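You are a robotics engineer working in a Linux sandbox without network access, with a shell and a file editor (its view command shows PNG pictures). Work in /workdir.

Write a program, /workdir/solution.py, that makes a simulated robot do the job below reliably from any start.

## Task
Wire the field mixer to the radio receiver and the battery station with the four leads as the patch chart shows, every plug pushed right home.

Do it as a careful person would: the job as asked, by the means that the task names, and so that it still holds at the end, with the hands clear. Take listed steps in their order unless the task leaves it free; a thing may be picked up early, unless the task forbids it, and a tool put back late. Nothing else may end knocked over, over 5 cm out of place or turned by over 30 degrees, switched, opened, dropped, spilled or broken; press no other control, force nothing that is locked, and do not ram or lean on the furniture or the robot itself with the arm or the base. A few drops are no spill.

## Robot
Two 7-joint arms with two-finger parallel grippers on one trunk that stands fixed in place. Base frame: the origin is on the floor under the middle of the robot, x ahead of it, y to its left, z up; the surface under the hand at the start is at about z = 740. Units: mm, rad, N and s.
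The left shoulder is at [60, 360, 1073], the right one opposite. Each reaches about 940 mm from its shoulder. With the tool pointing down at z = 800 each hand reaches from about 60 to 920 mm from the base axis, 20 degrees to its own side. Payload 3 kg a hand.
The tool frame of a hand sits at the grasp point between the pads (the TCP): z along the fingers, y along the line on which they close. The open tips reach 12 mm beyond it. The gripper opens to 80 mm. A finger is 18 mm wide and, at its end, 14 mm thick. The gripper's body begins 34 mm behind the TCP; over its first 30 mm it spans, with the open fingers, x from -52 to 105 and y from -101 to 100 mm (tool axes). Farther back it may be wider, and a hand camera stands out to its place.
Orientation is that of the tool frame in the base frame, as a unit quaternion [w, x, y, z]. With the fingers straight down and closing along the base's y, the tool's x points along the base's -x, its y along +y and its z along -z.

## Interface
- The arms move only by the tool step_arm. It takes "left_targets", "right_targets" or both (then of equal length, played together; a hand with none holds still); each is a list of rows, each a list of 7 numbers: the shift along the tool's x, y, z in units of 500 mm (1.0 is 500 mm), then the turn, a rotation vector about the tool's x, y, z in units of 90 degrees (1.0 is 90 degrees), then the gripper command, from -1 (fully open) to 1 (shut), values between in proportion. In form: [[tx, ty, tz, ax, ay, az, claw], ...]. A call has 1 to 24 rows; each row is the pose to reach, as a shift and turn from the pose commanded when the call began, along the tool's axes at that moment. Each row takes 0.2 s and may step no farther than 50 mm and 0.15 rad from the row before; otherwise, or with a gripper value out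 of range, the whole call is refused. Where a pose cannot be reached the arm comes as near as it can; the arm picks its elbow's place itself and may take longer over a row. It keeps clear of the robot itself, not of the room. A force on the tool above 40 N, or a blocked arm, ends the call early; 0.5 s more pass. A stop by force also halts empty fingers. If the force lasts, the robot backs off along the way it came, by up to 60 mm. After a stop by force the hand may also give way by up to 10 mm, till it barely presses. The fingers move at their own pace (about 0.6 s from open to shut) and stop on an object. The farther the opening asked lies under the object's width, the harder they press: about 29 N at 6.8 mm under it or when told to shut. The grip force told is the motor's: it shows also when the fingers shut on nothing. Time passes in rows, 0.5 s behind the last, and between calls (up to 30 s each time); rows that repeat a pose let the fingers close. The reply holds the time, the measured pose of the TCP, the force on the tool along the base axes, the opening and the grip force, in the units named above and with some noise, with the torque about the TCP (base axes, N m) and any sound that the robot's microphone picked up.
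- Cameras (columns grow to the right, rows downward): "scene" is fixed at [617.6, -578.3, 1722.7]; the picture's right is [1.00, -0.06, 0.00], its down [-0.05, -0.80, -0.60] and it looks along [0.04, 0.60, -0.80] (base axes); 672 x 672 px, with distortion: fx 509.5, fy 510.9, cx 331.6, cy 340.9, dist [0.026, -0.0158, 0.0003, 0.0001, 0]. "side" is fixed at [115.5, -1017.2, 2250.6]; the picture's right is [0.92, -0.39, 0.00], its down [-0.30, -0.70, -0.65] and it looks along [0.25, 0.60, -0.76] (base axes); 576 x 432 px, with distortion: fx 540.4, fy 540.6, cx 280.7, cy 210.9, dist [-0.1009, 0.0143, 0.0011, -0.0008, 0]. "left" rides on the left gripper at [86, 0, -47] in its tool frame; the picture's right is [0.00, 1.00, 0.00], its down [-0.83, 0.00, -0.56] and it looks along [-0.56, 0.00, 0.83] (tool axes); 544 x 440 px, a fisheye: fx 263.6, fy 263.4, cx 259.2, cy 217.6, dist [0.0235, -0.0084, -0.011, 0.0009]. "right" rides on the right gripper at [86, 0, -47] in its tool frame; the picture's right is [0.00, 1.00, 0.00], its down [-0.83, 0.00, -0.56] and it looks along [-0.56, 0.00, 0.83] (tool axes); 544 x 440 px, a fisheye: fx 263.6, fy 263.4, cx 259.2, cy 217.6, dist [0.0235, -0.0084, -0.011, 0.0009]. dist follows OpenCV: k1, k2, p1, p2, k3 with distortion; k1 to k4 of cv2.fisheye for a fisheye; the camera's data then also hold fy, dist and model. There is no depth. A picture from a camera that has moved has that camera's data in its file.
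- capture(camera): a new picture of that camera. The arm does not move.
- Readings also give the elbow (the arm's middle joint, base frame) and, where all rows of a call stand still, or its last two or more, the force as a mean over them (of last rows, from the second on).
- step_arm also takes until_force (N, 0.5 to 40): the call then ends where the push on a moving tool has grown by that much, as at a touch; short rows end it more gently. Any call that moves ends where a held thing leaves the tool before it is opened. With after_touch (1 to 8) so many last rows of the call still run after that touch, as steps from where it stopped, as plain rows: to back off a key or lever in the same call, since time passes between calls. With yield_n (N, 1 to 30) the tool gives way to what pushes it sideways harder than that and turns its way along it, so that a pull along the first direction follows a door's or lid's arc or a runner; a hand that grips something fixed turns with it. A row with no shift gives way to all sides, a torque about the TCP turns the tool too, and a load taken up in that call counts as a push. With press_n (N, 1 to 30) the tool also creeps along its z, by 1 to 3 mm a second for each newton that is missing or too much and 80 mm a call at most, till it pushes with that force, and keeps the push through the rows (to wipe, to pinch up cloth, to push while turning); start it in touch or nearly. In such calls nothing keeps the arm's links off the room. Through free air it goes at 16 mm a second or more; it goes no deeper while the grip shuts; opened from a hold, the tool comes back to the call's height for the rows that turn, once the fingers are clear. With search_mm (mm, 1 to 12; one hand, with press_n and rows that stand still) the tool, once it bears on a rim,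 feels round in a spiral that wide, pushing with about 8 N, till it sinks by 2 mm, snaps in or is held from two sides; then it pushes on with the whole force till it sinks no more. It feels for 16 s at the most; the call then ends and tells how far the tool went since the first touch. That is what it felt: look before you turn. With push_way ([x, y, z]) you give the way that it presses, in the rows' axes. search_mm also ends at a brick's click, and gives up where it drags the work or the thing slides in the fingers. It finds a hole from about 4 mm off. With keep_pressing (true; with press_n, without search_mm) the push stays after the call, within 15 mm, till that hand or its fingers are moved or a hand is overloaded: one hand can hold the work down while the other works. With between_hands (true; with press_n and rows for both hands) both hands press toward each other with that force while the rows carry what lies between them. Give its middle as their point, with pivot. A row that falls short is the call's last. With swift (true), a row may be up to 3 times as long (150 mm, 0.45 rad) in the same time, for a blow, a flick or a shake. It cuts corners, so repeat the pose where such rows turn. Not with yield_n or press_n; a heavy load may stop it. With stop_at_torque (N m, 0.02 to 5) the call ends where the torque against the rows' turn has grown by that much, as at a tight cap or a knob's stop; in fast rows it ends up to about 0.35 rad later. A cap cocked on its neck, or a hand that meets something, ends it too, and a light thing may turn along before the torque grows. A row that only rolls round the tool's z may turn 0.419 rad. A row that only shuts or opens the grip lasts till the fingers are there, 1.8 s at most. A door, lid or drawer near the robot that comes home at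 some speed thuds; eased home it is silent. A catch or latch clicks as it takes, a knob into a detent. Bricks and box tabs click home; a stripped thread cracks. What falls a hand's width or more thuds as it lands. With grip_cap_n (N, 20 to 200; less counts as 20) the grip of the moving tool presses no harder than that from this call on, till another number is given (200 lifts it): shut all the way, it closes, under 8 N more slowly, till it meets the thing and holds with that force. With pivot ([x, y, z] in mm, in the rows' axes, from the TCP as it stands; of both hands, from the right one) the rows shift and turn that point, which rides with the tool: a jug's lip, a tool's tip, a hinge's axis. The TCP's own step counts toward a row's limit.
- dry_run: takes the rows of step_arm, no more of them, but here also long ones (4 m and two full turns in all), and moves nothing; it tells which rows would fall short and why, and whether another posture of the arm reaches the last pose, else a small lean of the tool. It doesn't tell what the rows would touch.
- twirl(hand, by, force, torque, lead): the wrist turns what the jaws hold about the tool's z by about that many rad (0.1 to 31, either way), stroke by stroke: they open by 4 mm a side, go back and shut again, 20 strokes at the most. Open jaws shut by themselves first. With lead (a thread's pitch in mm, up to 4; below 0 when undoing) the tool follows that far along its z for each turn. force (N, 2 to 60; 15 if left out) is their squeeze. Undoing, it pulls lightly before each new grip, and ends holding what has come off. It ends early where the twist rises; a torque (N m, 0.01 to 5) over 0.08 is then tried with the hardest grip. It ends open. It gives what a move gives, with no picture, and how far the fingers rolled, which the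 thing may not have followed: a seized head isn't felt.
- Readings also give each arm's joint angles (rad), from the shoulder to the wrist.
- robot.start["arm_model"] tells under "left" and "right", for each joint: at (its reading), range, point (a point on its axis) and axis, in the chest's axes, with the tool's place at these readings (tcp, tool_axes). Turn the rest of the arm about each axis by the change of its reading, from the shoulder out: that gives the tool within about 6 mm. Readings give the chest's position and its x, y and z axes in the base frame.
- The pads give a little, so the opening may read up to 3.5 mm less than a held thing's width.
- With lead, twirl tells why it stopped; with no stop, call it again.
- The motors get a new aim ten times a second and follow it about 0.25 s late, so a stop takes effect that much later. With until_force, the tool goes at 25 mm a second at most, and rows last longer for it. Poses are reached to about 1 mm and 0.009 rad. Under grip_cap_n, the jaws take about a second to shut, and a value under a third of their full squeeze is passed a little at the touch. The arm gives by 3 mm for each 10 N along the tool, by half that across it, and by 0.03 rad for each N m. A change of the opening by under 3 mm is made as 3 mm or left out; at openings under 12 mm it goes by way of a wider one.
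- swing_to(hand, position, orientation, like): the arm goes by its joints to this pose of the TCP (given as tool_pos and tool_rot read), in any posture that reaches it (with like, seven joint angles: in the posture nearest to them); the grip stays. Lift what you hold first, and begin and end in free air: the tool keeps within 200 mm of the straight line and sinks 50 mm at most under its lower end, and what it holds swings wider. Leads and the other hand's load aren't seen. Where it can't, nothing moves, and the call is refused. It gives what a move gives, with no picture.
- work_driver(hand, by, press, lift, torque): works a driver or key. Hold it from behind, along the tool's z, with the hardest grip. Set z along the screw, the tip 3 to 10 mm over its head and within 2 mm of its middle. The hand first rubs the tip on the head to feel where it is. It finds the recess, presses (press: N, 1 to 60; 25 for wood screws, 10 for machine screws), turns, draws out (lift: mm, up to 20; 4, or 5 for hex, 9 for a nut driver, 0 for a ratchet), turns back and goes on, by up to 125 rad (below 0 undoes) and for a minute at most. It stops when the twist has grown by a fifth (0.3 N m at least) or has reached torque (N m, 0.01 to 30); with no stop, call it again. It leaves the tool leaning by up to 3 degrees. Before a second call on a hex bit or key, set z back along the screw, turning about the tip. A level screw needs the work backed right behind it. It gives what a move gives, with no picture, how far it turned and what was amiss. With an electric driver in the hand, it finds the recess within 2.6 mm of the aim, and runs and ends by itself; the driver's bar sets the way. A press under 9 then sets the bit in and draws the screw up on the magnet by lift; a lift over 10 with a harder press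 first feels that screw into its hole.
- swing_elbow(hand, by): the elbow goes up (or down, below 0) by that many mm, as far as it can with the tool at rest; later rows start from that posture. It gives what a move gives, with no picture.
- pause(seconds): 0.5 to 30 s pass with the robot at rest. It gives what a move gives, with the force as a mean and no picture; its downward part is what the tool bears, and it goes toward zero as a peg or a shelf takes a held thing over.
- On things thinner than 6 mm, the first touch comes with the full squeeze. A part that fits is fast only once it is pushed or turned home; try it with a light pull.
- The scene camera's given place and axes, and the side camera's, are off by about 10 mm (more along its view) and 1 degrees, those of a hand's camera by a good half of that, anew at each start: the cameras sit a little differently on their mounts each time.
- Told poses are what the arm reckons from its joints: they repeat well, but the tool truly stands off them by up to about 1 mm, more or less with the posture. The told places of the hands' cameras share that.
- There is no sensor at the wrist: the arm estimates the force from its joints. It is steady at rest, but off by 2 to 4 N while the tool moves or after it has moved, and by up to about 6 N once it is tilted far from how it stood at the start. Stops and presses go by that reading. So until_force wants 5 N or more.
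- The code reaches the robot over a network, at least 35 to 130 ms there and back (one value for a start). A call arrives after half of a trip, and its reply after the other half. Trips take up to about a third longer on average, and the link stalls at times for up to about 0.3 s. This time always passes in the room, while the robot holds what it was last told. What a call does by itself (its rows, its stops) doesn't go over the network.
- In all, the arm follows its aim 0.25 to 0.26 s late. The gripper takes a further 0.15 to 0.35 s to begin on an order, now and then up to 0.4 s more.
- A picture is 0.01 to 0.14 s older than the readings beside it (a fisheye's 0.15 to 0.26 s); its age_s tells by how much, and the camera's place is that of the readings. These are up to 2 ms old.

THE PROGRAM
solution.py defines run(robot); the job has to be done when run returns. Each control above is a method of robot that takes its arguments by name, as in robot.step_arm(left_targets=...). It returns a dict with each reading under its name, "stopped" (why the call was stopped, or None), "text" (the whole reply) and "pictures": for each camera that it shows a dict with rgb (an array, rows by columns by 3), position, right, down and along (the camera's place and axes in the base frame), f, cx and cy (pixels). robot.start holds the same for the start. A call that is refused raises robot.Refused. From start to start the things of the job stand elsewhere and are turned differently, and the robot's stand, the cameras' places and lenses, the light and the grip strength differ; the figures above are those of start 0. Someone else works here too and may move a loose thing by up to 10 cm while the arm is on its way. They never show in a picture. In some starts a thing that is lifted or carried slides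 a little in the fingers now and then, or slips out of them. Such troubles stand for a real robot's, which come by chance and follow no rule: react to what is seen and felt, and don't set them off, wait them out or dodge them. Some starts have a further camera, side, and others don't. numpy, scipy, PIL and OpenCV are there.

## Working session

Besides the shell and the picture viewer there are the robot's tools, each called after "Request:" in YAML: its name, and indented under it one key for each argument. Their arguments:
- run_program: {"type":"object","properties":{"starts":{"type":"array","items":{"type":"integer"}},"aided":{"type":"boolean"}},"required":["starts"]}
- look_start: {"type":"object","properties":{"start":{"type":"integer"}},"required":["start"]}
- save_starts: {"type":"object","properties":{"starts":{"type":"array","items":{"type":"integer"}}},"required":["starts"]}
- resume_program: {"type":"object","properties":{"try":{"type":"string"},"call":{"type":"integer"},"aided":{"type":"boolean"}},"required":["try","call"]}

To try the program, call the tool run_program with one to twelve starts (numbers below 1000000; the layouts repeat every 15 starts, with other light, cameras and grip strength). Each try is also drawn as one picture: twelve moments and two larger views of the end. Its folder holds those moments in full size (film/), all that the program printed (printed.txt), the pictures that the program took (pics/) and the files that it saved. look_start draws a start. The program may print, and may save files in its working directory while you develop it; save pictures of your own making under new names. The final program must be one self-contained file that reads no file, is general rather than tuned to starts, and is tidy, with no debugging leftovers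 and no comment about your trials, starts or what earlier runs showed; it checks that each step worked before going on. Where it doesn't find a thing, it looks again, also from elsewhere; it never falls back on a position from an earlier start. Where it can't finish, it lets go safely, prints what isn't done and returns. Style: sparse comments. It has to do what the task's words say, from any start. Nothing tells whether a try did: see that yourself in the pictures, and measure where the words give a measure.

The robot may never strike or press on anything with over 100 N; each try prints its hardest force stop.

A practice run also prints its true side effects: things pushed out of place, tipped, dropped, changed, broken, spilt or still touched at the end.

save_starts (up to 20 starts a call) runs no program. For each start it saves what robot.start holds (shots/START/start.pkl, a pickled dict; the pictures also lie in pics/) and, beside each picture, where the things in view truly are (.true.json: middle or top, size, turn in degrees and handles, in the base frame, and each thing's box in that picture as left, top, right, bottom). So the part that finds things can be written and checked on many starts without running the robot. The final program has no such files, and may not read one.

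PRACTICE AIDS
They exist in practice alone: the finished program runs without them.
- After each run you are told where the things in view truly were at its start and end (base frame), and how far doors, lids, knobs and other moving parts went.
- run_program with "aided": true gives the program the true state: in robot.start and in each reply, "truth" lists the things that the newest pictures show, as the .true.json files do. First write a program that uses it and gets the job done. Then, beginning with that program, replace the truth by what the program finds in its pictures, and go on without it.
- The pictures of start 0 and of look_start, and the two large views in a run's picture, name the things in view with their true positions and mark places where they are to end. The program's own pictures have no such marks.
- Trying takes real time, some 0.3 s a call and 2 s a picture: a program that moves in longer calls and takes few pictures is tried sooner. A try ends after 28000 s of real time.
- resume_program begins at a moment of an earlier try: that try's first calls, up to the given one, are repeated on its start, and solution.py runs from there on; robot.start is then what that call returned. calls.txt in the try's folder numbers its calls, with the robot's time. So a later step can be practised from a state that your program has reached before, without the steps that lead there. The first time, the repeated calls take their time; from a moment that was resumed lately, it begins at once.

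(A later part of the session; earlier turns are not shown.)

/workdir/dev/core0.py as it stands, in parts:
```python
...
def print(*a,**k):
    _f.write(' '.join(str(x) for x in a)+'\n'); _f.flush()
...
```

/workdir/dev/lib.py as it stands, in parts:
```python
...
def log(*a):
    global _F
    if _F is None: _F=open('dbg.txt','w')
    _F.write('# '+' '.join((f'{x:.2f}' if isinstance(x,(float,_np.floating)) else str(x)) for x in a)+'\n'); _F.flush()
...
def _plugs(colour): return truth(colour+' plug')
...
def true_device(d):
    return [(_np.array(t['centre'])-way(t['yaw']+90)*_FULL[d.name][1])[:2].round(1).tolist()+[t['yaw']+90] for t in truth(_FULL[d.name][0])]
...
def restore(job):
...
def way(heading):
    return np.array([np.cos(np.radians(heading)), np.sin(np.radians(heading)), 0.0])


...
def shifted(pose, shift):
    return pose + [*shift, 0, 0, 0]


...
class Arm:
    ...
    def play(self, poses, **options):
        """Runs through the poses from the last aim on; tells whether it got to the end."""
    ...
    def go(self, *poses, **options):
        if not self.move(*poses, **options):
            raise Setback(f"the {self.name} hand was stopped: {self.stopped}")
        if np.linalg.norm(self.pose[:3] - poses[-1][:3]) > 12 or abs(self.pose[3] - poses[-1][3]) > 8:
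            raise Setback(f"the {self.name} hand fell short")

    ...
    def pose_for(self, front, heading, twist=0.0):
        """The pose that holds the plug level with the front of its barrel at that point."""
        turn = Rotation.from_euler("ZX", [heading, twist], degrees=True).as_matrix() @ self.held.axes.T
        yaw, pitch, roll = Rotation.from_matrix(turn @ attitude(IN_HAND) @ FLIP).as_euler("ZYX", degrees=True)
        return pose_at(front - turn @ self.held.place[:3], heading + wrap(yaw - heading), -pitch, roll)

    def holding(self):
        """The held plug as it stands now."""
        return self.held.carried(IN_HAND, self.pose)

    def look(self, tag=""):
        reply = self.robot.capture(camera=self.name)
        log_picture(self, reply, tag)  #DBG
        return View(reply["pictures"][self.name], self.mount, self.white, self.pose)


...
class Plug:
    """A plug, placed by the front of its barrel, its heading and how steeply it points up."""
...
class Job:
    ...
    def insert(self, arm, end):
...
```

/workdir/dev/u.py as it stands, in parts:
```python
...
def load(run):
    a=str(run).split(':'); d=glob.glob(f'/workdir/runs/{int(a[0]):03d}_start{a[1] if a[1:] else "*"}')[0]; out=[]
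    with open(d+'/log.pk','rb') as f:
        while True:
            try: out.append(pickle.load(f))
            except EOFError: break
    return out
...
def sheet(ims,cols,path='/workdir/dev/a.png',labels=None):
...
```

Request:
resume_program:
  try: "runs/022_start31"
  call: 64
  aided: true

```text
start 31: the program crashed; ended at 158 s after 58 calls; force stops 0; side effects: none; picture: runs/025_start31/film.png
truly, at the start (base frame, mm): red lead middle [669.0, 849.0, 743.0]; red plug middle [667.0, 717.0, 747.0], turned 4.0 degrees; red plug middle [708.0, 722.0, 747.0], turned 8.0 degrees; blue lead middle [572.0, 807.0, 743.0]; blue plug middle [581.0, 667.0, 747.0], turned 4.0 degrees; blue plug middle [628.0, 695.0, 747.0], turned 7.0 degrees; yellow lead middle [882.0, -381.0, 743.0]; yellow plug middle [896.0, -257.0, 746.0], turned 165.0 degrees; yellow plug middle [936.0, -268.0, 746.0], turned 165.0 degrees; white lead middle [790.0, -412.0, 743.0]; white plug middle [724.0, -308.0, 746.0], turned -157.0 degrees; white plug middle [763.0, -292.0, 746.0], turned -157.0 degrees
truly, at the end (base frame, mm): red lead middle [669.0, 849.0, 743.0]; red plug middle [667.0, 717.0, 747.0], turned 4.0 degrees; red plug middle [708.0, 722.0, 747.0], turned 8.0 degrees; blue lead middle [572.0, 807.0, 743.0]; blue plug middle [581.0, 667.0, 747.0], turned 4.0 degrees; blue plug middle [628.0, 695.0, 747.0], turned 7.0 degrees; yellow lead middle [882.0, -381.0, 743.0]; yellow plug middle [896.0, -257.0, 746.0], turned 165.0 degrees; yellow plug middle [936.0, -268.0, 746.0], turned 165.0 degrees; white lead middle [564.0, -41.0, 760.0]; white plug middle [711.0, -77.0, 791.0], turned 41.0 degrees; white plug middle [504.0, 99.0,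 746.0], turned -155.0 degrees; battery station middle [777.0, -46.0, 797.0], turned -93.0 degrees; field mixer middle [793.0, 204.0, 793.0], turned -95.0 degrees; work board middle [704.0, 208.0, 745.0], turned -93.0 degrees; patch chart middle [1023.0, 240.0, 873.0], turned -89.0 degrees
Traceback (most recent call last):
  File "solution.py", line 1122, in run
    helper.go(shifted(helper.pose, UP * 40), step=15)
    ~~~~~~~~~^^^^^^^^^^^^^^^^^^^^^^^^^^^^^^^^^^^^^^^^
  File "solution.py", line 227, in go
    raise Setback(f"the {self.name} hand fell short")
<run_path>.Setback: the left hand fell short
```

```bash
cd /workdir/dev; grep -A2 "^# \(mixer\|press\|push\|touch\)" ../runs/025_start31/dbg.txt | grep "^#" | grep -v "# pic" | cut -c1-260; tail -8 ../runs/025_start31/dbg.txt | cut -c1-250; python u.py 25 1 2 press
```

```text
# mixer 80 0 [-0.7  1.4 -0.1] [ 0.03 -0.16  0.36] [([788.0, 204.0, 793.0], -93.0)]
# mixer 80 2 [-6.3  2.3 -0.2] [-1.47 -0.26 -0.34] [([788.0, 204.0, 793.0], -93.0)]
# mixer 80 4 [-9.8  2.2  0.2] [-3.37  0.14 -0.84] [([788.0, 204.0, 793.0], -93.0)]
# mixer 80 6 [-12.6   2.5   0. ] [-3.46 -0.16 -1.34] [([789.0, 204.0, 793.0], -93.0)]
# mixer 80 8 [-12.1   4.1  -0.1] [-4.06 -0.07 -2.14] [([790.0, 204.0, 793.0], -94.0)]
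# mixer 80 10 [-14.3   5.1  -1.4] [-4.06  0.53 -1.74] [([791.0, 204.0, 793.0], -95.0)]
# mixer 80 12 [-15.3   6.6   0. ] [-3.66  1.03 -2.14] [([792.0, 204.0, 793.0], -95.0)]
# mixer 0 0 [-0.1  1.9 -1.6] [ 0.07  0.04 -0.24] [([792.0, 204.0, 793.0], -95.0)]
# mixer 0 2 [-0.7  1.3  0.4] [ 0.18 -0.16 -0.34] [([792.0, 204.0, 793.0], -95.0)]
# mixer 0 4 [-1.   1.6 -0.3] [-0.52  0.54 -0.14] [([792.0, 204.0, 793.0], -95.0)]
# mixer 0 6 [-8.1  2.2  1.3] [-1.62  0.54  0.16] [([792.0, 204.0, 793.0], -95.0)]
# mixer 0 8 [-11.4   3.5   2.2] [-3.52  0.64  0.16] [([792.0, 204.0, 793.0], -95.0)]
# mixer 0 10 [-18.7   4.8   4.2] [-5.31  0.74  0.26] [([792.0, 204.0, 793.0], -95.0)]
# mixer 0 12 [-25.3   6.3   6.2] [-7.21  0.83  0.26] [([792.0, 204.0, 793.0], -95.0)]
# touch -2.32 stopped in row 12 (left hand): the force on the tool changed by as muc
# pressed [ 0.12  0.42 -2.42 -0.17 -0.05  0.  ] [-8.6  3.  24.8] _gripper_force: 43.1
# push 7.00 3.83 [-8.6 -3.  -0.3] False None ['left_ft_force: [-7.5, 2.4, 24.3]'] [([704.0, -77.0, 791.0], 90)] [[726.9, -43.4, -3.0]]
# push 8.50 5.23 [-8.3 -2.4 -0.6] False None ['left_ft_force: [-7.4, 2.5, 24.3]'] [([705.0, -77.0, 791.0], 90)] [[726.9, -43.4, -3.0]]
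# push 10.00 6.13 [-12.5  -4.1   0.7] False None ['left_ft_force: [-6.8, 2.3, 24.0]'] [([706.0, -77.0, 791.0], 90)] [[726.9, -43.4, -3.0]]
# push 11.50 7.01 [-14.4  -4.6   0.9] False None ['left_ft_force: [-6.5, 2.3, 23.8]'] [([707.0, -77.0, 791.0], 90)] [[726.9, -43.4, -3.0]]
# push 13.00 10.75 [-8.2 -2.2 -0.3] True None ['left_ft_force: [-6.8, 2.3, 24.3]'] [([711.0, -77.0, 791.0], 90)] [[726.9, -43.4, -3.0]]
# push 11.50 7.01 [-14.4  -4.6   0.9] False None ['left_ft_force: [-6.5, 2.3, 23.8]'] [([707.0, -77.0, 791.0], 90)] [[726.9, -43.4, -3.0]]
t 152.2 r [704.4  -76.5  800.5   -3.33   8.03   0.  ] e[-2.29 -0.56  0.1 ] F[-8.2 -2.2 -0.3] op 10.6 ['heard: snap']
# pic 21 push right
# push 13.00 10.75 [-8.2 -2.2 -0.3] True None ['left_ft_force: [-6.8, 2.3, 24.3]'] [([711.0, -77.0, 791.0], 90)] [[726.9, -43.4, -3.0]]
t 153.2 r [704.4  -76.5  800.4   -3.33   8.15   0.01] e[-0.04 -0.69  0.  ] F[-1.8 -2.2 -1.8] op 10.6 
t 155.1 r [704.7  -76.1  800.5   -3.33   8.15   0.01] e[ 0.26 -0.29  0.1 ] F[ 0.   0.2 -0.1] op 23.5 
t 156.5 r [699.8  -75.8  835.7   -3.33   8.15   0.01] e[0.09 0.01 0.2 ] F[ 1.8 -0.9 -0.7] op 23.5 
t 157.6 l [742.9   29.4  864.3   87.   -41.88   0.33] e[ -0.8   0.  -13.5] F[ 0.2  0.9 -0.5] op 0.0 
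```

View /workdir/dev/a.png

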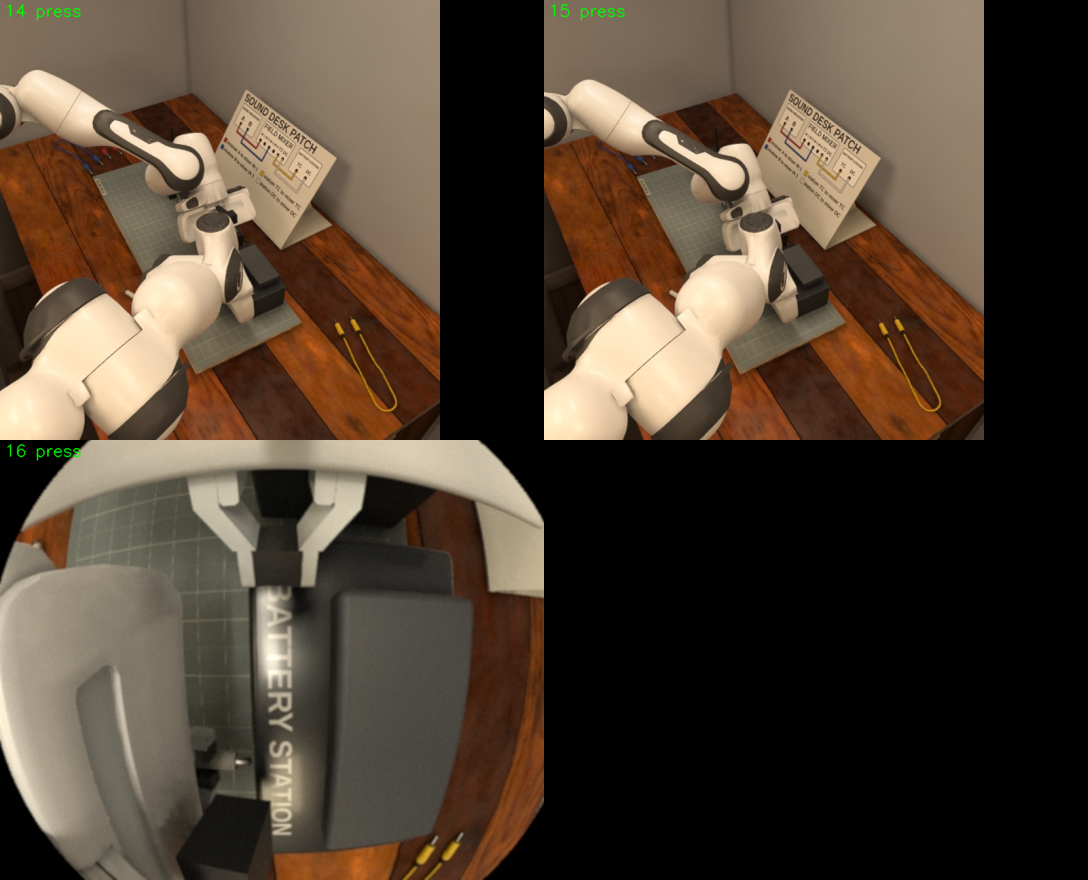

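```bash
cd /workdir/runs; for r in 016 017 018 019 020 021; do echo == $r; grep "^#" ${r}_start31/dbg.txt | grep -v "# pic" | cut -c1-190 | head -24; done
```

```text
== 016
# first -1 -0.59 [0.2 0.6 0.4] [-0.4  -0.29 -0.42  0.26  0.13] False
# first 1 1.61 [-0.7  0.6 -0.2] [-0.29 -0.49 -0.42  0.26  0.13] False
# first 3 3.11 [0.5 1.3 0.7] [-0.28  0.01 -0.31  0.25  0.24] False
# first 5 5.72 [1.2 1.5 0.8] [-0.28 -0.19 -0.31  0.25  0.24] False
# first 7 7.02 [0.4 1.4 0.1] [-0.27  0.01 -0.31  0.25  0.24] False
# first 9 9.23 [-0.2  1.   0.6] [-0.37 -0.29 -0.42  0.26  0.13] False
# first 11 10.61 [-2.4  1.9  0.6] [ 0.04 -0.29 -0.31  0.25  0.24] False
# first 13 11.69 [-5.2  1.4  0.8] [ 0.25 -0.09 -0.31  0.14  0.24] False
# first 15 14.83 [-3.  2. -1.] [ 0.05  0.11 -0.31  0.37  0.25] False
# first 17 16.72 [-2.4  0.9 -0.7] [-0.04 -0.19 -0.31  0.25  0.24] False
# first 19 17.93 [-4.6  1.3  0.2] [-0.03 -0.09 -0.3   0.26  0.13] False
# first 21 18.93 [-8.4  1.2  1.2] [-0.03 -0.09 -0.42  0.26  0.13] False
# held [([737.0, 502.0, 791.0], 90)] [[753.9, 461.5, -3.0]]
# free [([737.0, 502.0, 791.0], 90)] [[753.9, 461.5, -3.0]]
# behind [([737.0, 502.0, 791.0], 90)] [[753.9, 461.5, -3.0]]
# rear 16.93 17.01 [-0.3  2.1 -0.6] [-0.   -0.75  0.29  0.12 -0.23] False
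# rear 17.93 17.52 [-0.3  3.  -0.8] [-0.15 -0.35  0.29  0.12 -0.23] False
# rear 18.93 18.56 [-0.3  1.9 -1.4] [-0.9  -0.25  0.18  0.12 -0.11] False
# rear 19.93 19.11 [-3.7  1.7 -0.7] [ 0.06 -0.45  0.29  0.12 -0.11] False
# rear [([737.0, 502.0, 791.0], 91)] [[753.9, 461.5, -3.0]]
# rear 20.93 19.21 [-8.4  1.   0.6] [ 0.11 -0.45  0.18  0.01 -0.23] False
# rear 21.93 19.30 [-8.2  1.   0.5] [ 0.26 -0.45  0.18  0.01 -0.23] False
# rear 22.93 19.40 [-11.1   1.4   1.3] [ 0.32 -0.55  0.29 -0.11 -0.23] False
# rear 23.93 19.89 [-14.2   1.6   2.8] [ 0.57 -0.45  0.29 -0.22 -0.23] False
== 017
# first 2.84 [0.3 2.1 0.3]
# brisk 27.97 [-13.7   5.4   1.4] False None
# held [([746.0, 503.0, 791.0], 91)] [[760.1, 461.9, -6.0]]
# gap red 11.57 share 1.00 true [10.7]
# dev [758.52 466.99 790.77  -5.25] 2 [[760.0, 461.1, -5.0]]
# ===== advance ['red', ('mixer', 'IN 1')] call 49
# plugs red [(array([ 347.,  322.,  747., -146.]), 0.97)]
# plugs red [(array([ 343.,  320.,  747., -146.]), 1.0)]
# closer [ 344.74  322.13  746.64 -147.58   -0.  ] 0.91 False [(array([-0.14, -0.14,  0.36]), 90)]
# touch 0.83 stopped in row 7 (left hand): the force on the tool passed its limit a
# held0 [22.56  0.   -6.74  0.    0.  ] 12.40 456.67
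# held [22.54  0.6  -6.83  0.1   2.3 ] share 0.88 rise 1.11 tilt 1.30 12.40 [(array([-1.1 , -0.09, -0.95]), 90)]
# held [22.55  0.39 -7.47 -0.25  1.12] share 0.88 rise -0.15 tilt 0.12 12.40 [(array([-0.78, -0.27, -0.63]), 102)]
# dev [738.69 206.57 790.64  -2.87] 6 [[739.8, 206.5, -3.0]]
# held [22.54  0.45 -7.03 -0.53  2.25] share 0.94 rise 0.88 tilt 1.25 12.40 [(array([-0.58,  0.49, -0.71]), 91)]
# hole [743.81 306.51 790.71] [0.   0.05 0.08] [738.97 206.58 790.64  -2.77]
# first 3.66 [-1.   1.7 -0.1]
# brisk 28.79 [-15.    3.7   1.9] False None
# held [([736.0, 309.0, 790.0], 91)] [[744.9, 208.2, -5.0]]
# gap red 12.97 share 0.88 true [12.1]
# dev [743.75 208.67 790.64  -5.39] 5 [[744.9, 208.2, -5.0]]
== 018
# first 18.54 [-8.7  1.8  1. ]
# z 1.20 18.82 [-10.1   1.8  -0.2] False None
# z -1.20 19.53 [-11.6   2.2   2.3] False None
# z 0.00 19.65 [-7.8  2.9  0.5] False None
# held [([738.0, 502.0, 791.0], 90)] [[753.9, 461.5, -3.0]]
# y 1.20 19.62 [-9.6  1.9  0.8] False None
# y -1.20 19.74 [-8.4  4.2  1.2] False None
# y 0.00 19.72 [-9.5  1.7  1.6] False None
# held [([738.0, 502.0, 791.0], 90)] [[753.9, 461.5, -3.0]]
# pitch 2 19.57 [-5.8  2.9  0.6] False None
# pitch -2 19.84 [-8.4  2.8  1.1] False None
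# pitch 0 19.63 [-5.7  3.1  1.5] False None
# held [([738.0, 502.0, 791.0], 90)] [[753.9, 461.5, -3.0]]
# yaw 2 19.88 [-5.1  3.5  1.5] False None
# yaw -2 19.74 [-6.5  0.8  1.8] False None
# yaw 0 19.81 [-5.3  1.5  2.8] False None
# held [([738.0, 502.0, 791.0], 90)] [[753.9, 461.5, -3.0]]
# z 2.50 19.78 [-3.5  2.1 -0.4] False None
# z -2.50 19.95 [-5.7  1.7  5.2] False None
# z 0.00 19.95 [-4.2  1.7  1.9] False None
# held [([739.0, 502.0, 791.0], 91)] [[753.9, 461.5, -3.0]]
# y 2.50 20.02 [-5.  -1.4  1.7] False None
# y -2.50 20.06 [-4.9  5.2  1.9] False None
# y 0.00 20.03 [-3.2  2.   1.8] False None
== 019
# first 18.54 [-8.7  1.8  1. ]
# rock 21.04 19.32 [-4.3  2.5 -0.6] False None
# held [([738.0, 502.0, 791.0], 91)] [[753.9, 461.5, -3.0]]
# rock 21.94 20.25 [-4.1  2.3 -0.4] False None
# held [([738.0, 502.0, 791.0], 90)] [[753.9, 461.5, -3.0]]
# rock 22.99 20.97 [-5.9  3.5  1.2] False None
# held [([739.0, 502.0, 791.0], 91)] [[753.9, 461.5, -3.0]]
# rock 23.83 21.79 [-4.1  3.8 -0.4] False None
# held [([740.0, 502.0, 791.0], 91)] [[753.9, 461.5, -3.0]]
# rock 24.77 22.56 [-5.8  5.  -0.9] False None
# held [([740.0, 503.0, 791.0], 90)] [[754.9, 462.3, -4.0]]
# rock 25.66 23.35 [-5.7  5.  -0.3] False None
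# held [([741.0, 503.0, 791.0], 91)] [[754.9, 462.3, -4.0]]
# rock 26.57 23.91 [-5.3  4.1 -0.7] False None
# held [([741.0, 503.0, 791.0], 91)] [[754.9, 462.3, -4.0]]
# rock 27.25 24.58 [-7.5  4.5 -0.9] False None
# held [([742.0, 503.0, 791.0], 91)] [[755.9, 462.3, -4.0]]
# rock 28.04 25.40 [-6.9  7.3 -1.1] False None
# held [([742.0, 504.0, 791.0], 91)] [[755.9, 462.3, -4.0]]
# rock 28.98 26.17 [-7.5  6.3 -1.1] False None
# held [([743.0, 504.0, 791.0], 90)] [[756.0, 463.1, -5.0]]
# rock 29.87 26.45 [-9.   6.  -1.1] False None
# held [([743.0, 504.0, 791.0], 90)] [[757.0, 463.1, -5.0]]
# rock 30.27 27.36 [-7.8  5.7 -0.8] False None
== 020
# first 18.54 [-8.6  2.   1.3]
# ready [([737.0, 502.0, 791.0], 90)] [[753.9, 461.5, -3.0]]
# touch 4.00 [-0.1  0.  -1.2] stopped in row 5 (left hand): the force on the tool changed by as much as was asked; the commanded pose now lies on the row's line, as far along as the tool got
# pinch 15.46 59.67 59.60 [-2.4 -0.9  4.6] [ 1.12  0.2   4.5  -0.03  0.07  0.05] False None [':', '0.0', 'le']
# pinch [([737.0, 502.0, 791.0], 90)] [[753.9, 461.5, -3.0]]
# pinch 11.96 56.43 56.80 [-2.6  1.8  5.1] [ 0.42  0.18  4.4   0.05  0.06 -0.1 ] False None [':', '0.5', 'le']
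# pinch [([737.0, 502.0, 791.0], 90)] [[753.9, 461.5, -3.0]]
# pinch 8.46 53.22 52.90 [-2.6 -0.3  6.4] [ 0.26  0.46  4.13 -0.19 -0.04  0.1 ] False None [':', '0.4', 'le']
# pinch [([737.0, 501.0, 791.0], 91)] [[753.9, 461.5, -3.0]]
# pinch 4.96 50.06 50.60 [-3.   3.   7.3] [-0.68  0.84  4.28 -0.12  0.02 -0.16] False None [':', '2.7', 'le']
# pinch [([737.0, 501.0, 791.0], 91)] [[753.9, 461.5, -3.0]]
# pinch 1.46 46.94 46.70 [-2.9  3.7  6.5] [-0.28  1.01  4.35  0.19  0.04 -0.03] False None [':', '1.2', 'le']
# pinch [([736.0, 501.0, 791.0], 91)] [[753.9, 461.5, -3.0]]
# pinch -2.04 43.88 43.90 [-2.7  2.3  5.8] [-0.43  1.28  4.07  0.03 -0.05 -0.02] False None [':', '1.2', 'le']
# pinch [([736.0, 501.0, 791.0], 90)] [[753.9, 461.5, -3.0]]
# pinch -5.54 40.89 41.20 [-2.4  2.7  6.9] [-0.44  1.35  4.04  0.15  0.09 -0.11] False None [':', '1.0', 'le']
# pinch [([736.0, 501.0, 791.0], 91)] [[753.9, 461.5, -3.0]]
# pinch -9.04 37.98 38.40 [-3.3  1.6  5.5] [0.31 1.52 4.17 0.14 0.01 0.12] False None [':', '0.8', 'le']
# pinch [([736.0, 501.0, 791.0], 90)] [[753.9, 461.5, -3.0]]
# pinch -12.54 35.19 35.40 [-2.3  2.6  6.8] [ 0.41  1.38  4.19  0.2   0.04 -0.21] False None [':', '1.0', 'le']
# pinch [([736.0, 501.0, 791.0], 90)] [[753.9, 461.5, -3.0]]
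# gap red 12.92 share 0.97 true [12.7]
# dev [751.96 465.9  790.77  -2.81] 2 [[753.9, 461.5, -3.0]]
== 021
# first 18.54 [-8.6  2.   1.3]
# ready [([737.0, 502.0, 791.0], 90)] [[753.9, 461.5, -3.0]]
# touch -0.00 [0.3 0.1 0.7] stopped in row 11 (left hand): the force on the tool changed by as much as was asked; the commanded pose now lies on the row's line, as far along as the tool got
# pinch 15.46 67.96 68.80 [-1.2  0.2  9.5] [ 0.44 -0.08  5.5  -0.22  0.07  0.91] False None [':', '1.1', 'le']
# pinch [([737.0, 502.0, 791.0], 90)] [[753.9, 461.5, -3.0]]
# pinch 11.96 64.81 64.90 [-4.6  1.4  9.9] [-0.06  0.1   5.92 -0.3   0.03  0.59] False None [':', '0.6', 'le']
# pinch [([737.0, 502.0, 791.0], 90)] [[753.9, 461.5, -3.0]]
# pinch 8.46 61.70 63.70 [-5.8  0.7 10.5] [-1.13  0.28  5.56 -0.44  0.21  0.38] False None [':', '7.4', 'le']
# pinch [([738.0, 502.0, 791.0], 90)] [[753.9, 461.5, -3.0]]
# pinch 4.96 58.64 61.20 [-9.   1.  10.2] [-2.89  0.56  5.42 -0.44  0.16  0.31] False None [':', '10.5', 'l']
# pinch [([739.0, 502.0, 791.0], 91)] [[753.9, 461.5, -3.0]]
# pinch 1.46 55.62 57.00 [-12.5   0.3  11.1] [-3.11  0.64  5.51 -0.29  0.15  0.37] False None [':', '4.1', 'le']
# pinch [([743.0, 502.0, 791.0], 90)] [[753.9, 461.5, -3.0]]
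# pinch -2.04 52.67 54.50 [-11.2   2.   11. ] [-3.21  1.21  5.34 -0.52  0.01  0.56] False None [':', '6.6', 'le']
# pinch [([744.0, 501.0, 791.0], 89)] [[753.9, 461.5, -3.0]]
# pinch -5.54 49.78 49.90 [-2.8  3.3  8.3] [-0.48  2.28  5.8  -0.06  0.09  0.71] False None [':', '1.0', 'le']
# pinch [([744.0, 501.0, 791.0], 90)] [[753.9, 461.5, -3.0]]
# pinch -9.04 46.98 47.10 [-3.   2.8  7.2] [-0.71  2.45  5.71 -0.06  0.29  0.38] False None [':', '1.8', 'le']
# pinch [([744.0, 501.0, 791.0], 90)] [[753.9, 461.5, -3.0]]
# pinch -12.54 44.28 44.60 [-2.8  3.9  7.3] [-0.9   2.22  5.48 -0.09  0.03  0.52] False None [':', '2.1', 'le']
# pinch [([744.0, 501.0, 791.0], 90)] [[753.9, 461.5, -3.0]]
```

```bash
cd /workdir/dev; cat > t_x.py <<'EOF'
def _state(self, arm, end, hole, tag):
    arm.look(tag)
    c = "red"
    return [(np.round(t['centre'], 1).tolist(), t['tilt']) for t in _plugs(c) if np.linalg.norm(t['centre'] - hole) < 60], true_device(self.devices[end[0]])
def push(self, arm, end, hole):
    heading, pin = self.devices[end[0]].heading, arm.held.kind.pin
    inward = way(heading)
    arm.aim = arm.pose
    at = lambda d: arm.pose_for(hole + inward * (d - pin), heading)
    depth = lambda: (arm.holding().place[:3] - hole) @ inward + pin
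    arm.play([at(d) for d in range(-1, 18, 2)] + [at(17)] * 2)
    for d in np.arange(18, 42, 1.0):
        arm.play([at(d)] * 3)
        snap = "snap" in arm.text
        log("push", d, depth(), arm.force, snap, arm.stopped, *_state(self, arm, end, hole, "push"))
        if snap: break
    arm.play([at(depth())] * 3)
    log("rest", depth(), arm.force)
    for d in np.arange(depth() - 2, 10, -1.5):
        arm.play([at(d)] * 3)
        log("pull", d, depth(), arm.force, arm.stopped, *_state(self, arm, end, hole, "push"))
    raise SystemExit
Job.push = push
def run(robot):
    job = restore(Job(robot))
    arm = job.left
    arm.width = 0
    arm.held = Plug("red", [20.96, 0, -6.14, 0, 0])
    arm.go(shifted(arm.pose, [-40, 0, 0]), step=10)
    job.insert(arm, ("mixer", "IN 3"))
EOF
python - <<'EOF'
import pickle
f=open('/workdir/runs/015_start31/state.pk','rb')
while True:
    try: d=pickle.load(f)
    except EOFError: break
    print(d['call'])
EOF
python build.py debug 14:31 41 t_x.py
```

```text
41
129
```

Request:
resume_program:
  try: "runs/015_start31"
  call: 66
  aided: true

```text
start 31: the program ran to its end; ended at 148 s after 57 calls; force stops 0; side effects: wr red lead a is still touched; picture: runs/026_start31/film.png
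truly, at the start (base frame, mm): red lead middle [669.0, 849.0, 743.0]; red plug middle [667.0, 717.0, 747.0], turned 4.0 degrees; red plug middle [708.0, 722.0, 747.0], turned 8.0 degrees; blue lead middle [572.0, 807.0, 743.0]; blue plug middle [581.0, 667.0, 747.0], turned 4.0 degrees; blue plug middle [628.0, 695.0, 747.0], turned 7.0 degrees; yellow lead middle [882.0, -381.0, 743.0]; yellow plug middle [896.0, -257.0, 746.0], turned 165.0 degrees; yellow plug middle [936.0, -268.0, 746.0], turned 165.0 degrees; white lead middle [790.0, -412.0, 743.0]; white plug middle [724.0, -308.0, 746.0], turned -157.0 degrees; white plug middle [763.0, -292.0, 746.0], turned -157.0 degrees
truly, at the end (base frame, mm): red lead middle [513.0, 238.0, 753.0]; red plug middle [716.0, 228.0, 791.0], turned -94.0 degrees; red plug middle [329.0, 338.0, 747.0], turned -122.0 degrees; blue lead middle [572.0, 807.0, 743.0]; blue plug middle [581.0, 667.0, 747.0], turned 4.0 degrees; blue plug middle [628.0, 695.0, 747.0], turned 7.0 degrees; yellow lead middle [882.0, -381.0, 743.0]; yellow plug middle [896.0, -257.0, 746.0], turned 165.0 degrees; yellow plug middle [936.0, -268.0, 746.0], turned 165.0 degrees; white lead middle [790.0, -412.0, 743.0]; white plug middle [724.0, -308.0, 746.0], turned -157.0 degrees; white plug middle [763.0, -292.0, 746.0], turned -157.0 degrees; work board middle [703.0, 208.0, 745.0], turned -93.0 degrees; field mixer middle [788.0, 204.0, 793.0], turned -93.0 degrees; radio receiver middle [801.0, 459.0, 826.0], turned -93.0 degrees; battery station middle [776.0, -46.0, 797.0], turned -93.0 degrees
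```

```bash
cd /workdir/runs; grep "^#" 026_start31/dbg.txt | grep -v "# pic" | cut -c1-190
```

```text
# held [20.96  0.46 -6.4  -0.25  0.57] share 1.00 rise 0.04 tilt -0.43 12.40 [(array([ 0.68, -0.17, -0.28]), 102)]
# dev [740.42 206.   790.64  -2.53] 6 [[739.8, 206.5, -3.0]]
# held [20.96  0.45 -6.02  0.04  1.27] share 1.00 rise 0.78 tilt 0.27 12.40 [(array([ 0.76,  0.4 , -0.2 ]), 90)]
# hole [740.95 226.29 790.68] [0.01 0.24 0.02] [739.9  206.08 790.66  -2.96]
# push 18.00 16.58 [-5.6  0.3  2.3] False None [([723.0, 227.0, 791.0], 90)] [[739.8, 206.5, -3.0]]
# push 19.00 17.35 [-7.7  1.1  2.1] False None [([723.0, 227.0, 791.0], 90)] [[739.8, 206.5, -3.0]]
# push 20.00 17.56 [-8.6  1.2  1.9] False None [([724.0, 227.0, 791.0], 90)] [[739.8, 206.5, -3.0]]
# push 21.00 18.05 [-10.7   0.6   2.9] False None [([724.0, 227.0, 791.0], 90)] [[739.8, 206.5, -3.0]]
# push 22.00 18.45 [-11.9   0.9   2.9] False None [([725.0, 227.0, 791.0], 90)] [[739.8, 206.5, -3.0]]
# push 23.00 18.95 [-14.1   1.7   3.8] False None [([725.0, 227.0, 791.0], 90)] [[739.8, 206.5, -3.0]]
# push 24.00 21.66 [-7.4  0.5  2.2] False None [([728.0, 227.0, 791.0], 90)] [[739.8, 206.5, -3.0]]
# push 25.00 23.36 [-5.8  0.8  1.9] False None [([730.0, 227.0, 791.0], 90)] [[739.8, 206.5, -3.0]]
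# push 26.00 23.65 [-7.1  1.   2. ] False None [([730.0, 227.0, 791.0], 90)] [[739.8, 206.5, -3.0]]
# push 27.00 25.36 [-4.2 -0.4  1. ] False None [([732.0, 227.0, 791.0], 90)] [[739.8, 206.5, -3.0]]
# push 28.00 25.86 [-6.2  1.   1.5] False None [([732.0, 227.0, 791.0], 90)] [[739.8, 206.5, -3.0]]
# push 29.00 27.05 [-6.   0.9  2.1] False None [([733.0, 227.0, 791.0], 90)] [[739.8, 206.5, -3.0]]
# push 30.00 27.56 [-6.   1.   2.1] True None [([734.0, 227.0, 791.0], 90)] [[739.8, 206.5, -3.0]]
# rest 27.57 [0.6 0.5 0. ]
# pull 25.57 27.28 [ 7.  -0.6 -1.8] None [([734.0, 227.0, 791.0], 90)] [[739.8, 206.5, -3.0]]
# pull 24.07 26.28 [ 7.5  0.  -1.7] None [([733.0, 227.0, 791.0], 90)] [[739.8, 206.5, -3.0]]
# pull 22.57 24.17 [ 7.9  0.6 -1.9] None [([731.0, 227.0, 791.0], 90)] [[739.8, 206.5, -3.0]]
# pull 21.07 22.57 [ 7.3  0.8 -1.7] None [([729.0, 227.0, 791.0], 90)] [[739.8, 206.5, -3.0]]
# pull 19.57 21.28 [ 8.3  1.5 -1.5] None [([728.0, 227.0, 791.0], 90)] [[739.8, 206.5, -3.0]]
# pull 18.07 19.86 [ 8.8  1.3 -1.6] None [([726.0, 227.0, 791.0], 90)] [[739.8, 206.5, -3.0]]
# pull 16.57 16.66 [ 3.1 -0.6 -1.1] None [([723.0, 227.0, 791.0], 90)] [[739.8, 206.5, -3.0]]
# pull 15.07 15.35 [ 4.8 -1.2 -0.4] None [([722.0, 227.0, 791.0], 90)] [[739.8, 206.5, -3.0]]
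# pull 13.57 13.45 [ 3.6 -1.  -0.7] None [([720.0, 227.0, 791.0], 90)] [[739.8, 206.5, -3.0]]
# pull 12.07 11.85 [ 1.3  0.2 -0.3] None [([718.0, 228.0, 791.0], 90)] [[739.8, 206.5, -3.0]]
# pull 10.57 9.74 [-1.1 -0.5 -0.1] None [([716.0, 228.0, 791.0], 90)] [[739.8, 206.5, -3.0]]
```

```bash
cd /workdir/dev; grep -n "^# \(pic.* \(lifted\|panel\|aim\) \|held\|touch\)" ../runs/014_start31/dbg.txt | head -48 | cut -c1-170; cat > x.py <<'EOF'
from u import *
L=load('14:31')
ids=[i for i,e in enumerate(L) if e['tag'] in('lifted','aim') and e['cam']=='right'][:6]
ids+= [i for i,e in enumerate(L) if e['tag'] in('aim',) and e['cam']=='right'][-1:]+[i for i,e in enumerate(L) if e['tag'] in('aim',) and e['cam']=='left'][:2]
sheet([cv2.resize(L[i]['pic']['rgb'][::-1,::-1][120:300,195:375],None,fx=2,fy=2,interpolation=cv2.INTER_CUBIC) for i in ids],3,labels=[f"{i} {L[i]['tag']}" for i in ids])
EOF
python x.py
```

```text
5:# pic 0 panel left
29:# pic 10 panel right
58:# touch 2.33 stopped in row 6 (right hand): the force on the tool changed by as muc
61:# held0 [21.14  0.   -6.94  0.    0.  ] 10.60 119.73
63:# pic 21 lifted right
64:# held [20.78  0.85 -3.45 -0.54 12.68] share 0.50 rise 5.68 tilt 11.68 10.60 [(array([-1.28, -0.31, -2.27]), 91)]
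72:# touch 2.33 stopped in row 5 (right hand): the force on the tool changed by as muc
87:# touch 11.63 stopped in row 5 (right hand): the force on the tool changed by as muc
90:# held0 [22.32  0.   -9.24  0.    0.  ] 0.00 311.58
105:# touch 11.73 stopped in row 5 (right hand): the force on the tool changed by as muc
108:# held0 [22.79  0.   -9.54  0.    0.  ] 0.00 311.97
123:# touch 11.23 stopped in row 5 (right hand): the force on the tool changed by as muc
126:# held0 [22.45  0.   -9.64  0.    0.  ] 0.00 313.41
142:# touch 2.33 stopped in row 4 (right hand): the force on the tool changed by as muc
145:# held0 [21.91  0.   -7.64  0.    0.  ] 10.60 313.48
147:# pic 34 lifted right
148:# held [21.9   0.96 -8.9  -0.41  2.12] share 0.88 rise -0.90 tilt 1.12 10.60 [(array([-0.34,  0.57, -2.06]), 90)]
156:# pic 37 panel right
157:# held [21.9   0.77 -9.1  -0.54  1.91] share 0.69 rise -1.13 tilt 0.91 10.60 [(array([-0.63,  0.13, -1.44]), 102)]
160:# pic 38 aim right
161:# held [21.89  1.06 -8.86 -0.18  2.31] share 0.88 rise -0.82 tilt 1.31 10.60 [(array([-0.59,  0.12, -2.66]), 90)]
235:# pic 40 panel right
251:# touch 3.03 stopped in row 4 (right hand): the force on the tool changed by as muc
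254:# held0 [21.95  0.   -7.54  0.    0.  ] 10.60 153.46
256:# pic 44 lifted right
257:# held [21.6   0.59 -4.07 -0.65 12.48] share 0.44 rise 5.62 tilt 11.48 10.60 [(array([-1.93,  0.65, -2.89]), 90)]
264:# touch 2.73 stopped in row 3 (right hand): the force on the tool changed by as muc
280:# touch 2.33 stopped in row 5 (right hand): the force on the tool changed by as muc
283:# held0 [21.69  0.   -8.54  0.    0.  ] 10.30 275.12
285:# pic 48 lifted right
286:# held [21.41  0.62 -5.31 -0.73 11.07] share 0.56 rise 5.14 tilt 10.07 10.30 [(array([-0.71,  0.48, -1.47]), 90)]
293:# touch 3.43 stopped in row 4 (right hand): the force on the tool changed by as muc
309:# touch 2.33 stopped in row 5 (right hand): the force on the tool changed by as muc
312:# held0 [22.33  0.   -7.24  0.    0.  ] 10.60 272.77
314:# pic 52 lifted right
315:# held [22.24  0.22  1.99 -0.97  6.28] share 0.69 rise 10.32 tilt 5.28 10.60 [(array([-1.07, -0.  , -1.71]), 90)]
322:# touch 2.33 stopped in row 3 (right hand): the force on the tool changed by as muc
338:# touch 2.33 stopped in row 6 (right hand): the force on the tool changed by as muc
341:# held0 [22.26  0.   -8.24  0.    0.  ] 10.60 270.52
343:# pic 56 lifted right
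344:# held [21.7   0.97 -2.34 -0.1  15.65] share 0.56 rise 8.59 tilt 14.65 10.60 [(array([-0.56,  0.51, -1.98]), 90)]
350:# touch 2.93 stopped in row 5 (right hand): the force on the tool changed by as muc
366:# touch 2.23 stopped in row 5 (right hand): the force on the tool changed by as muc
369:# held0 [21.73  0.   -8.24  0.    0.  ] 10.30 272.89
371:# pic 60 lifted right
372:# held [22.03  0.51  0.46 -0.15  5.14] share 0.69 rise 9.60 tilt 4.14 10.30 [(array([-1.37,  0.64, -2.27]), 89)]
379:# touch 3.03 stopped in row 4 (right hand): the force on the tool changed by as muc
393:# touch 3.58 stopped in row 5 (right hand): the force on the tool passed its limit 
```

View /workdir/dev/a.png

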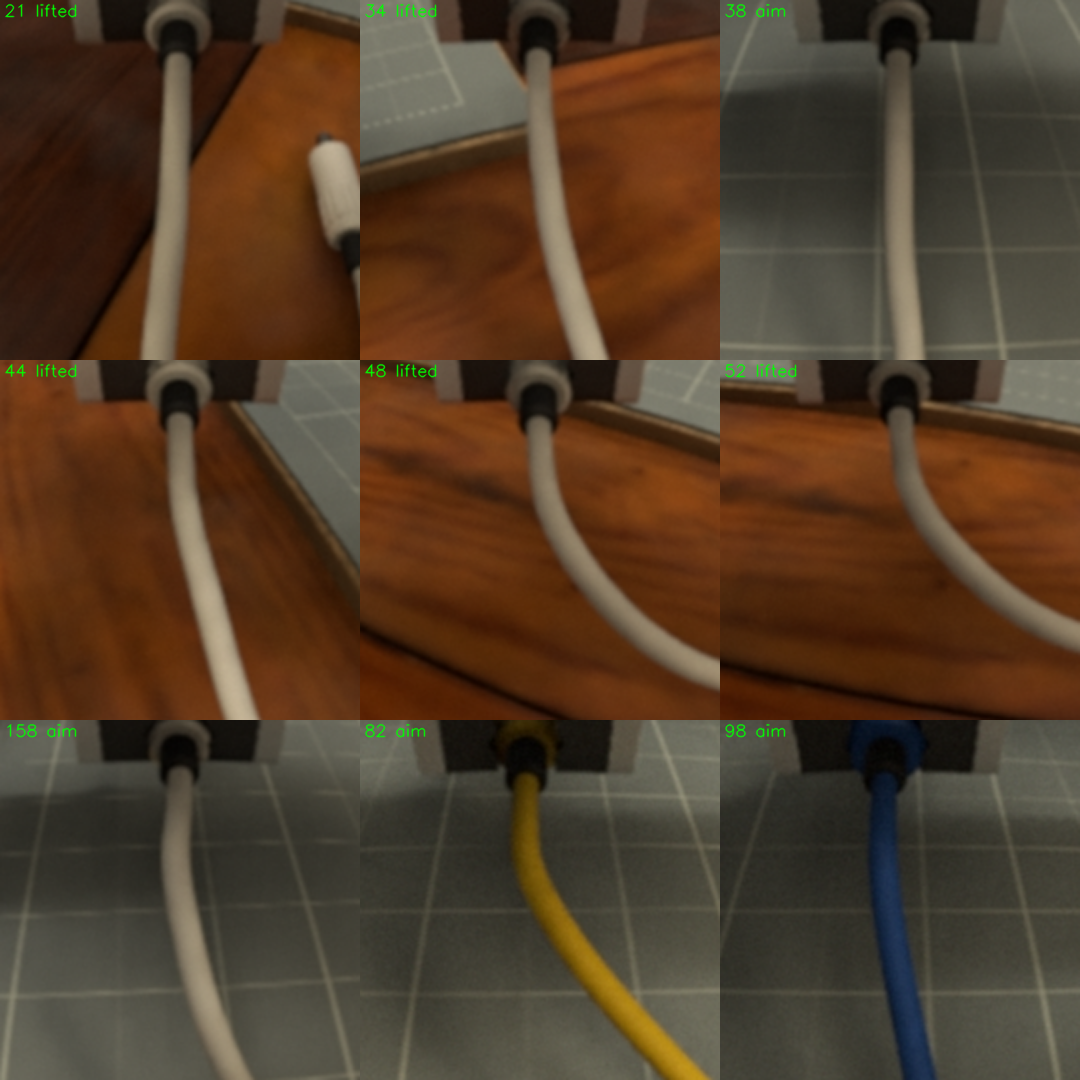

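```bash
cd /workdir/dev; sed -i 's/\[120:300,195:375\],None,fx=2,fy=2/[50:170,225:345],None,fx=3,fy=3/' x.py; python x.py
```

```text
(no output)
```

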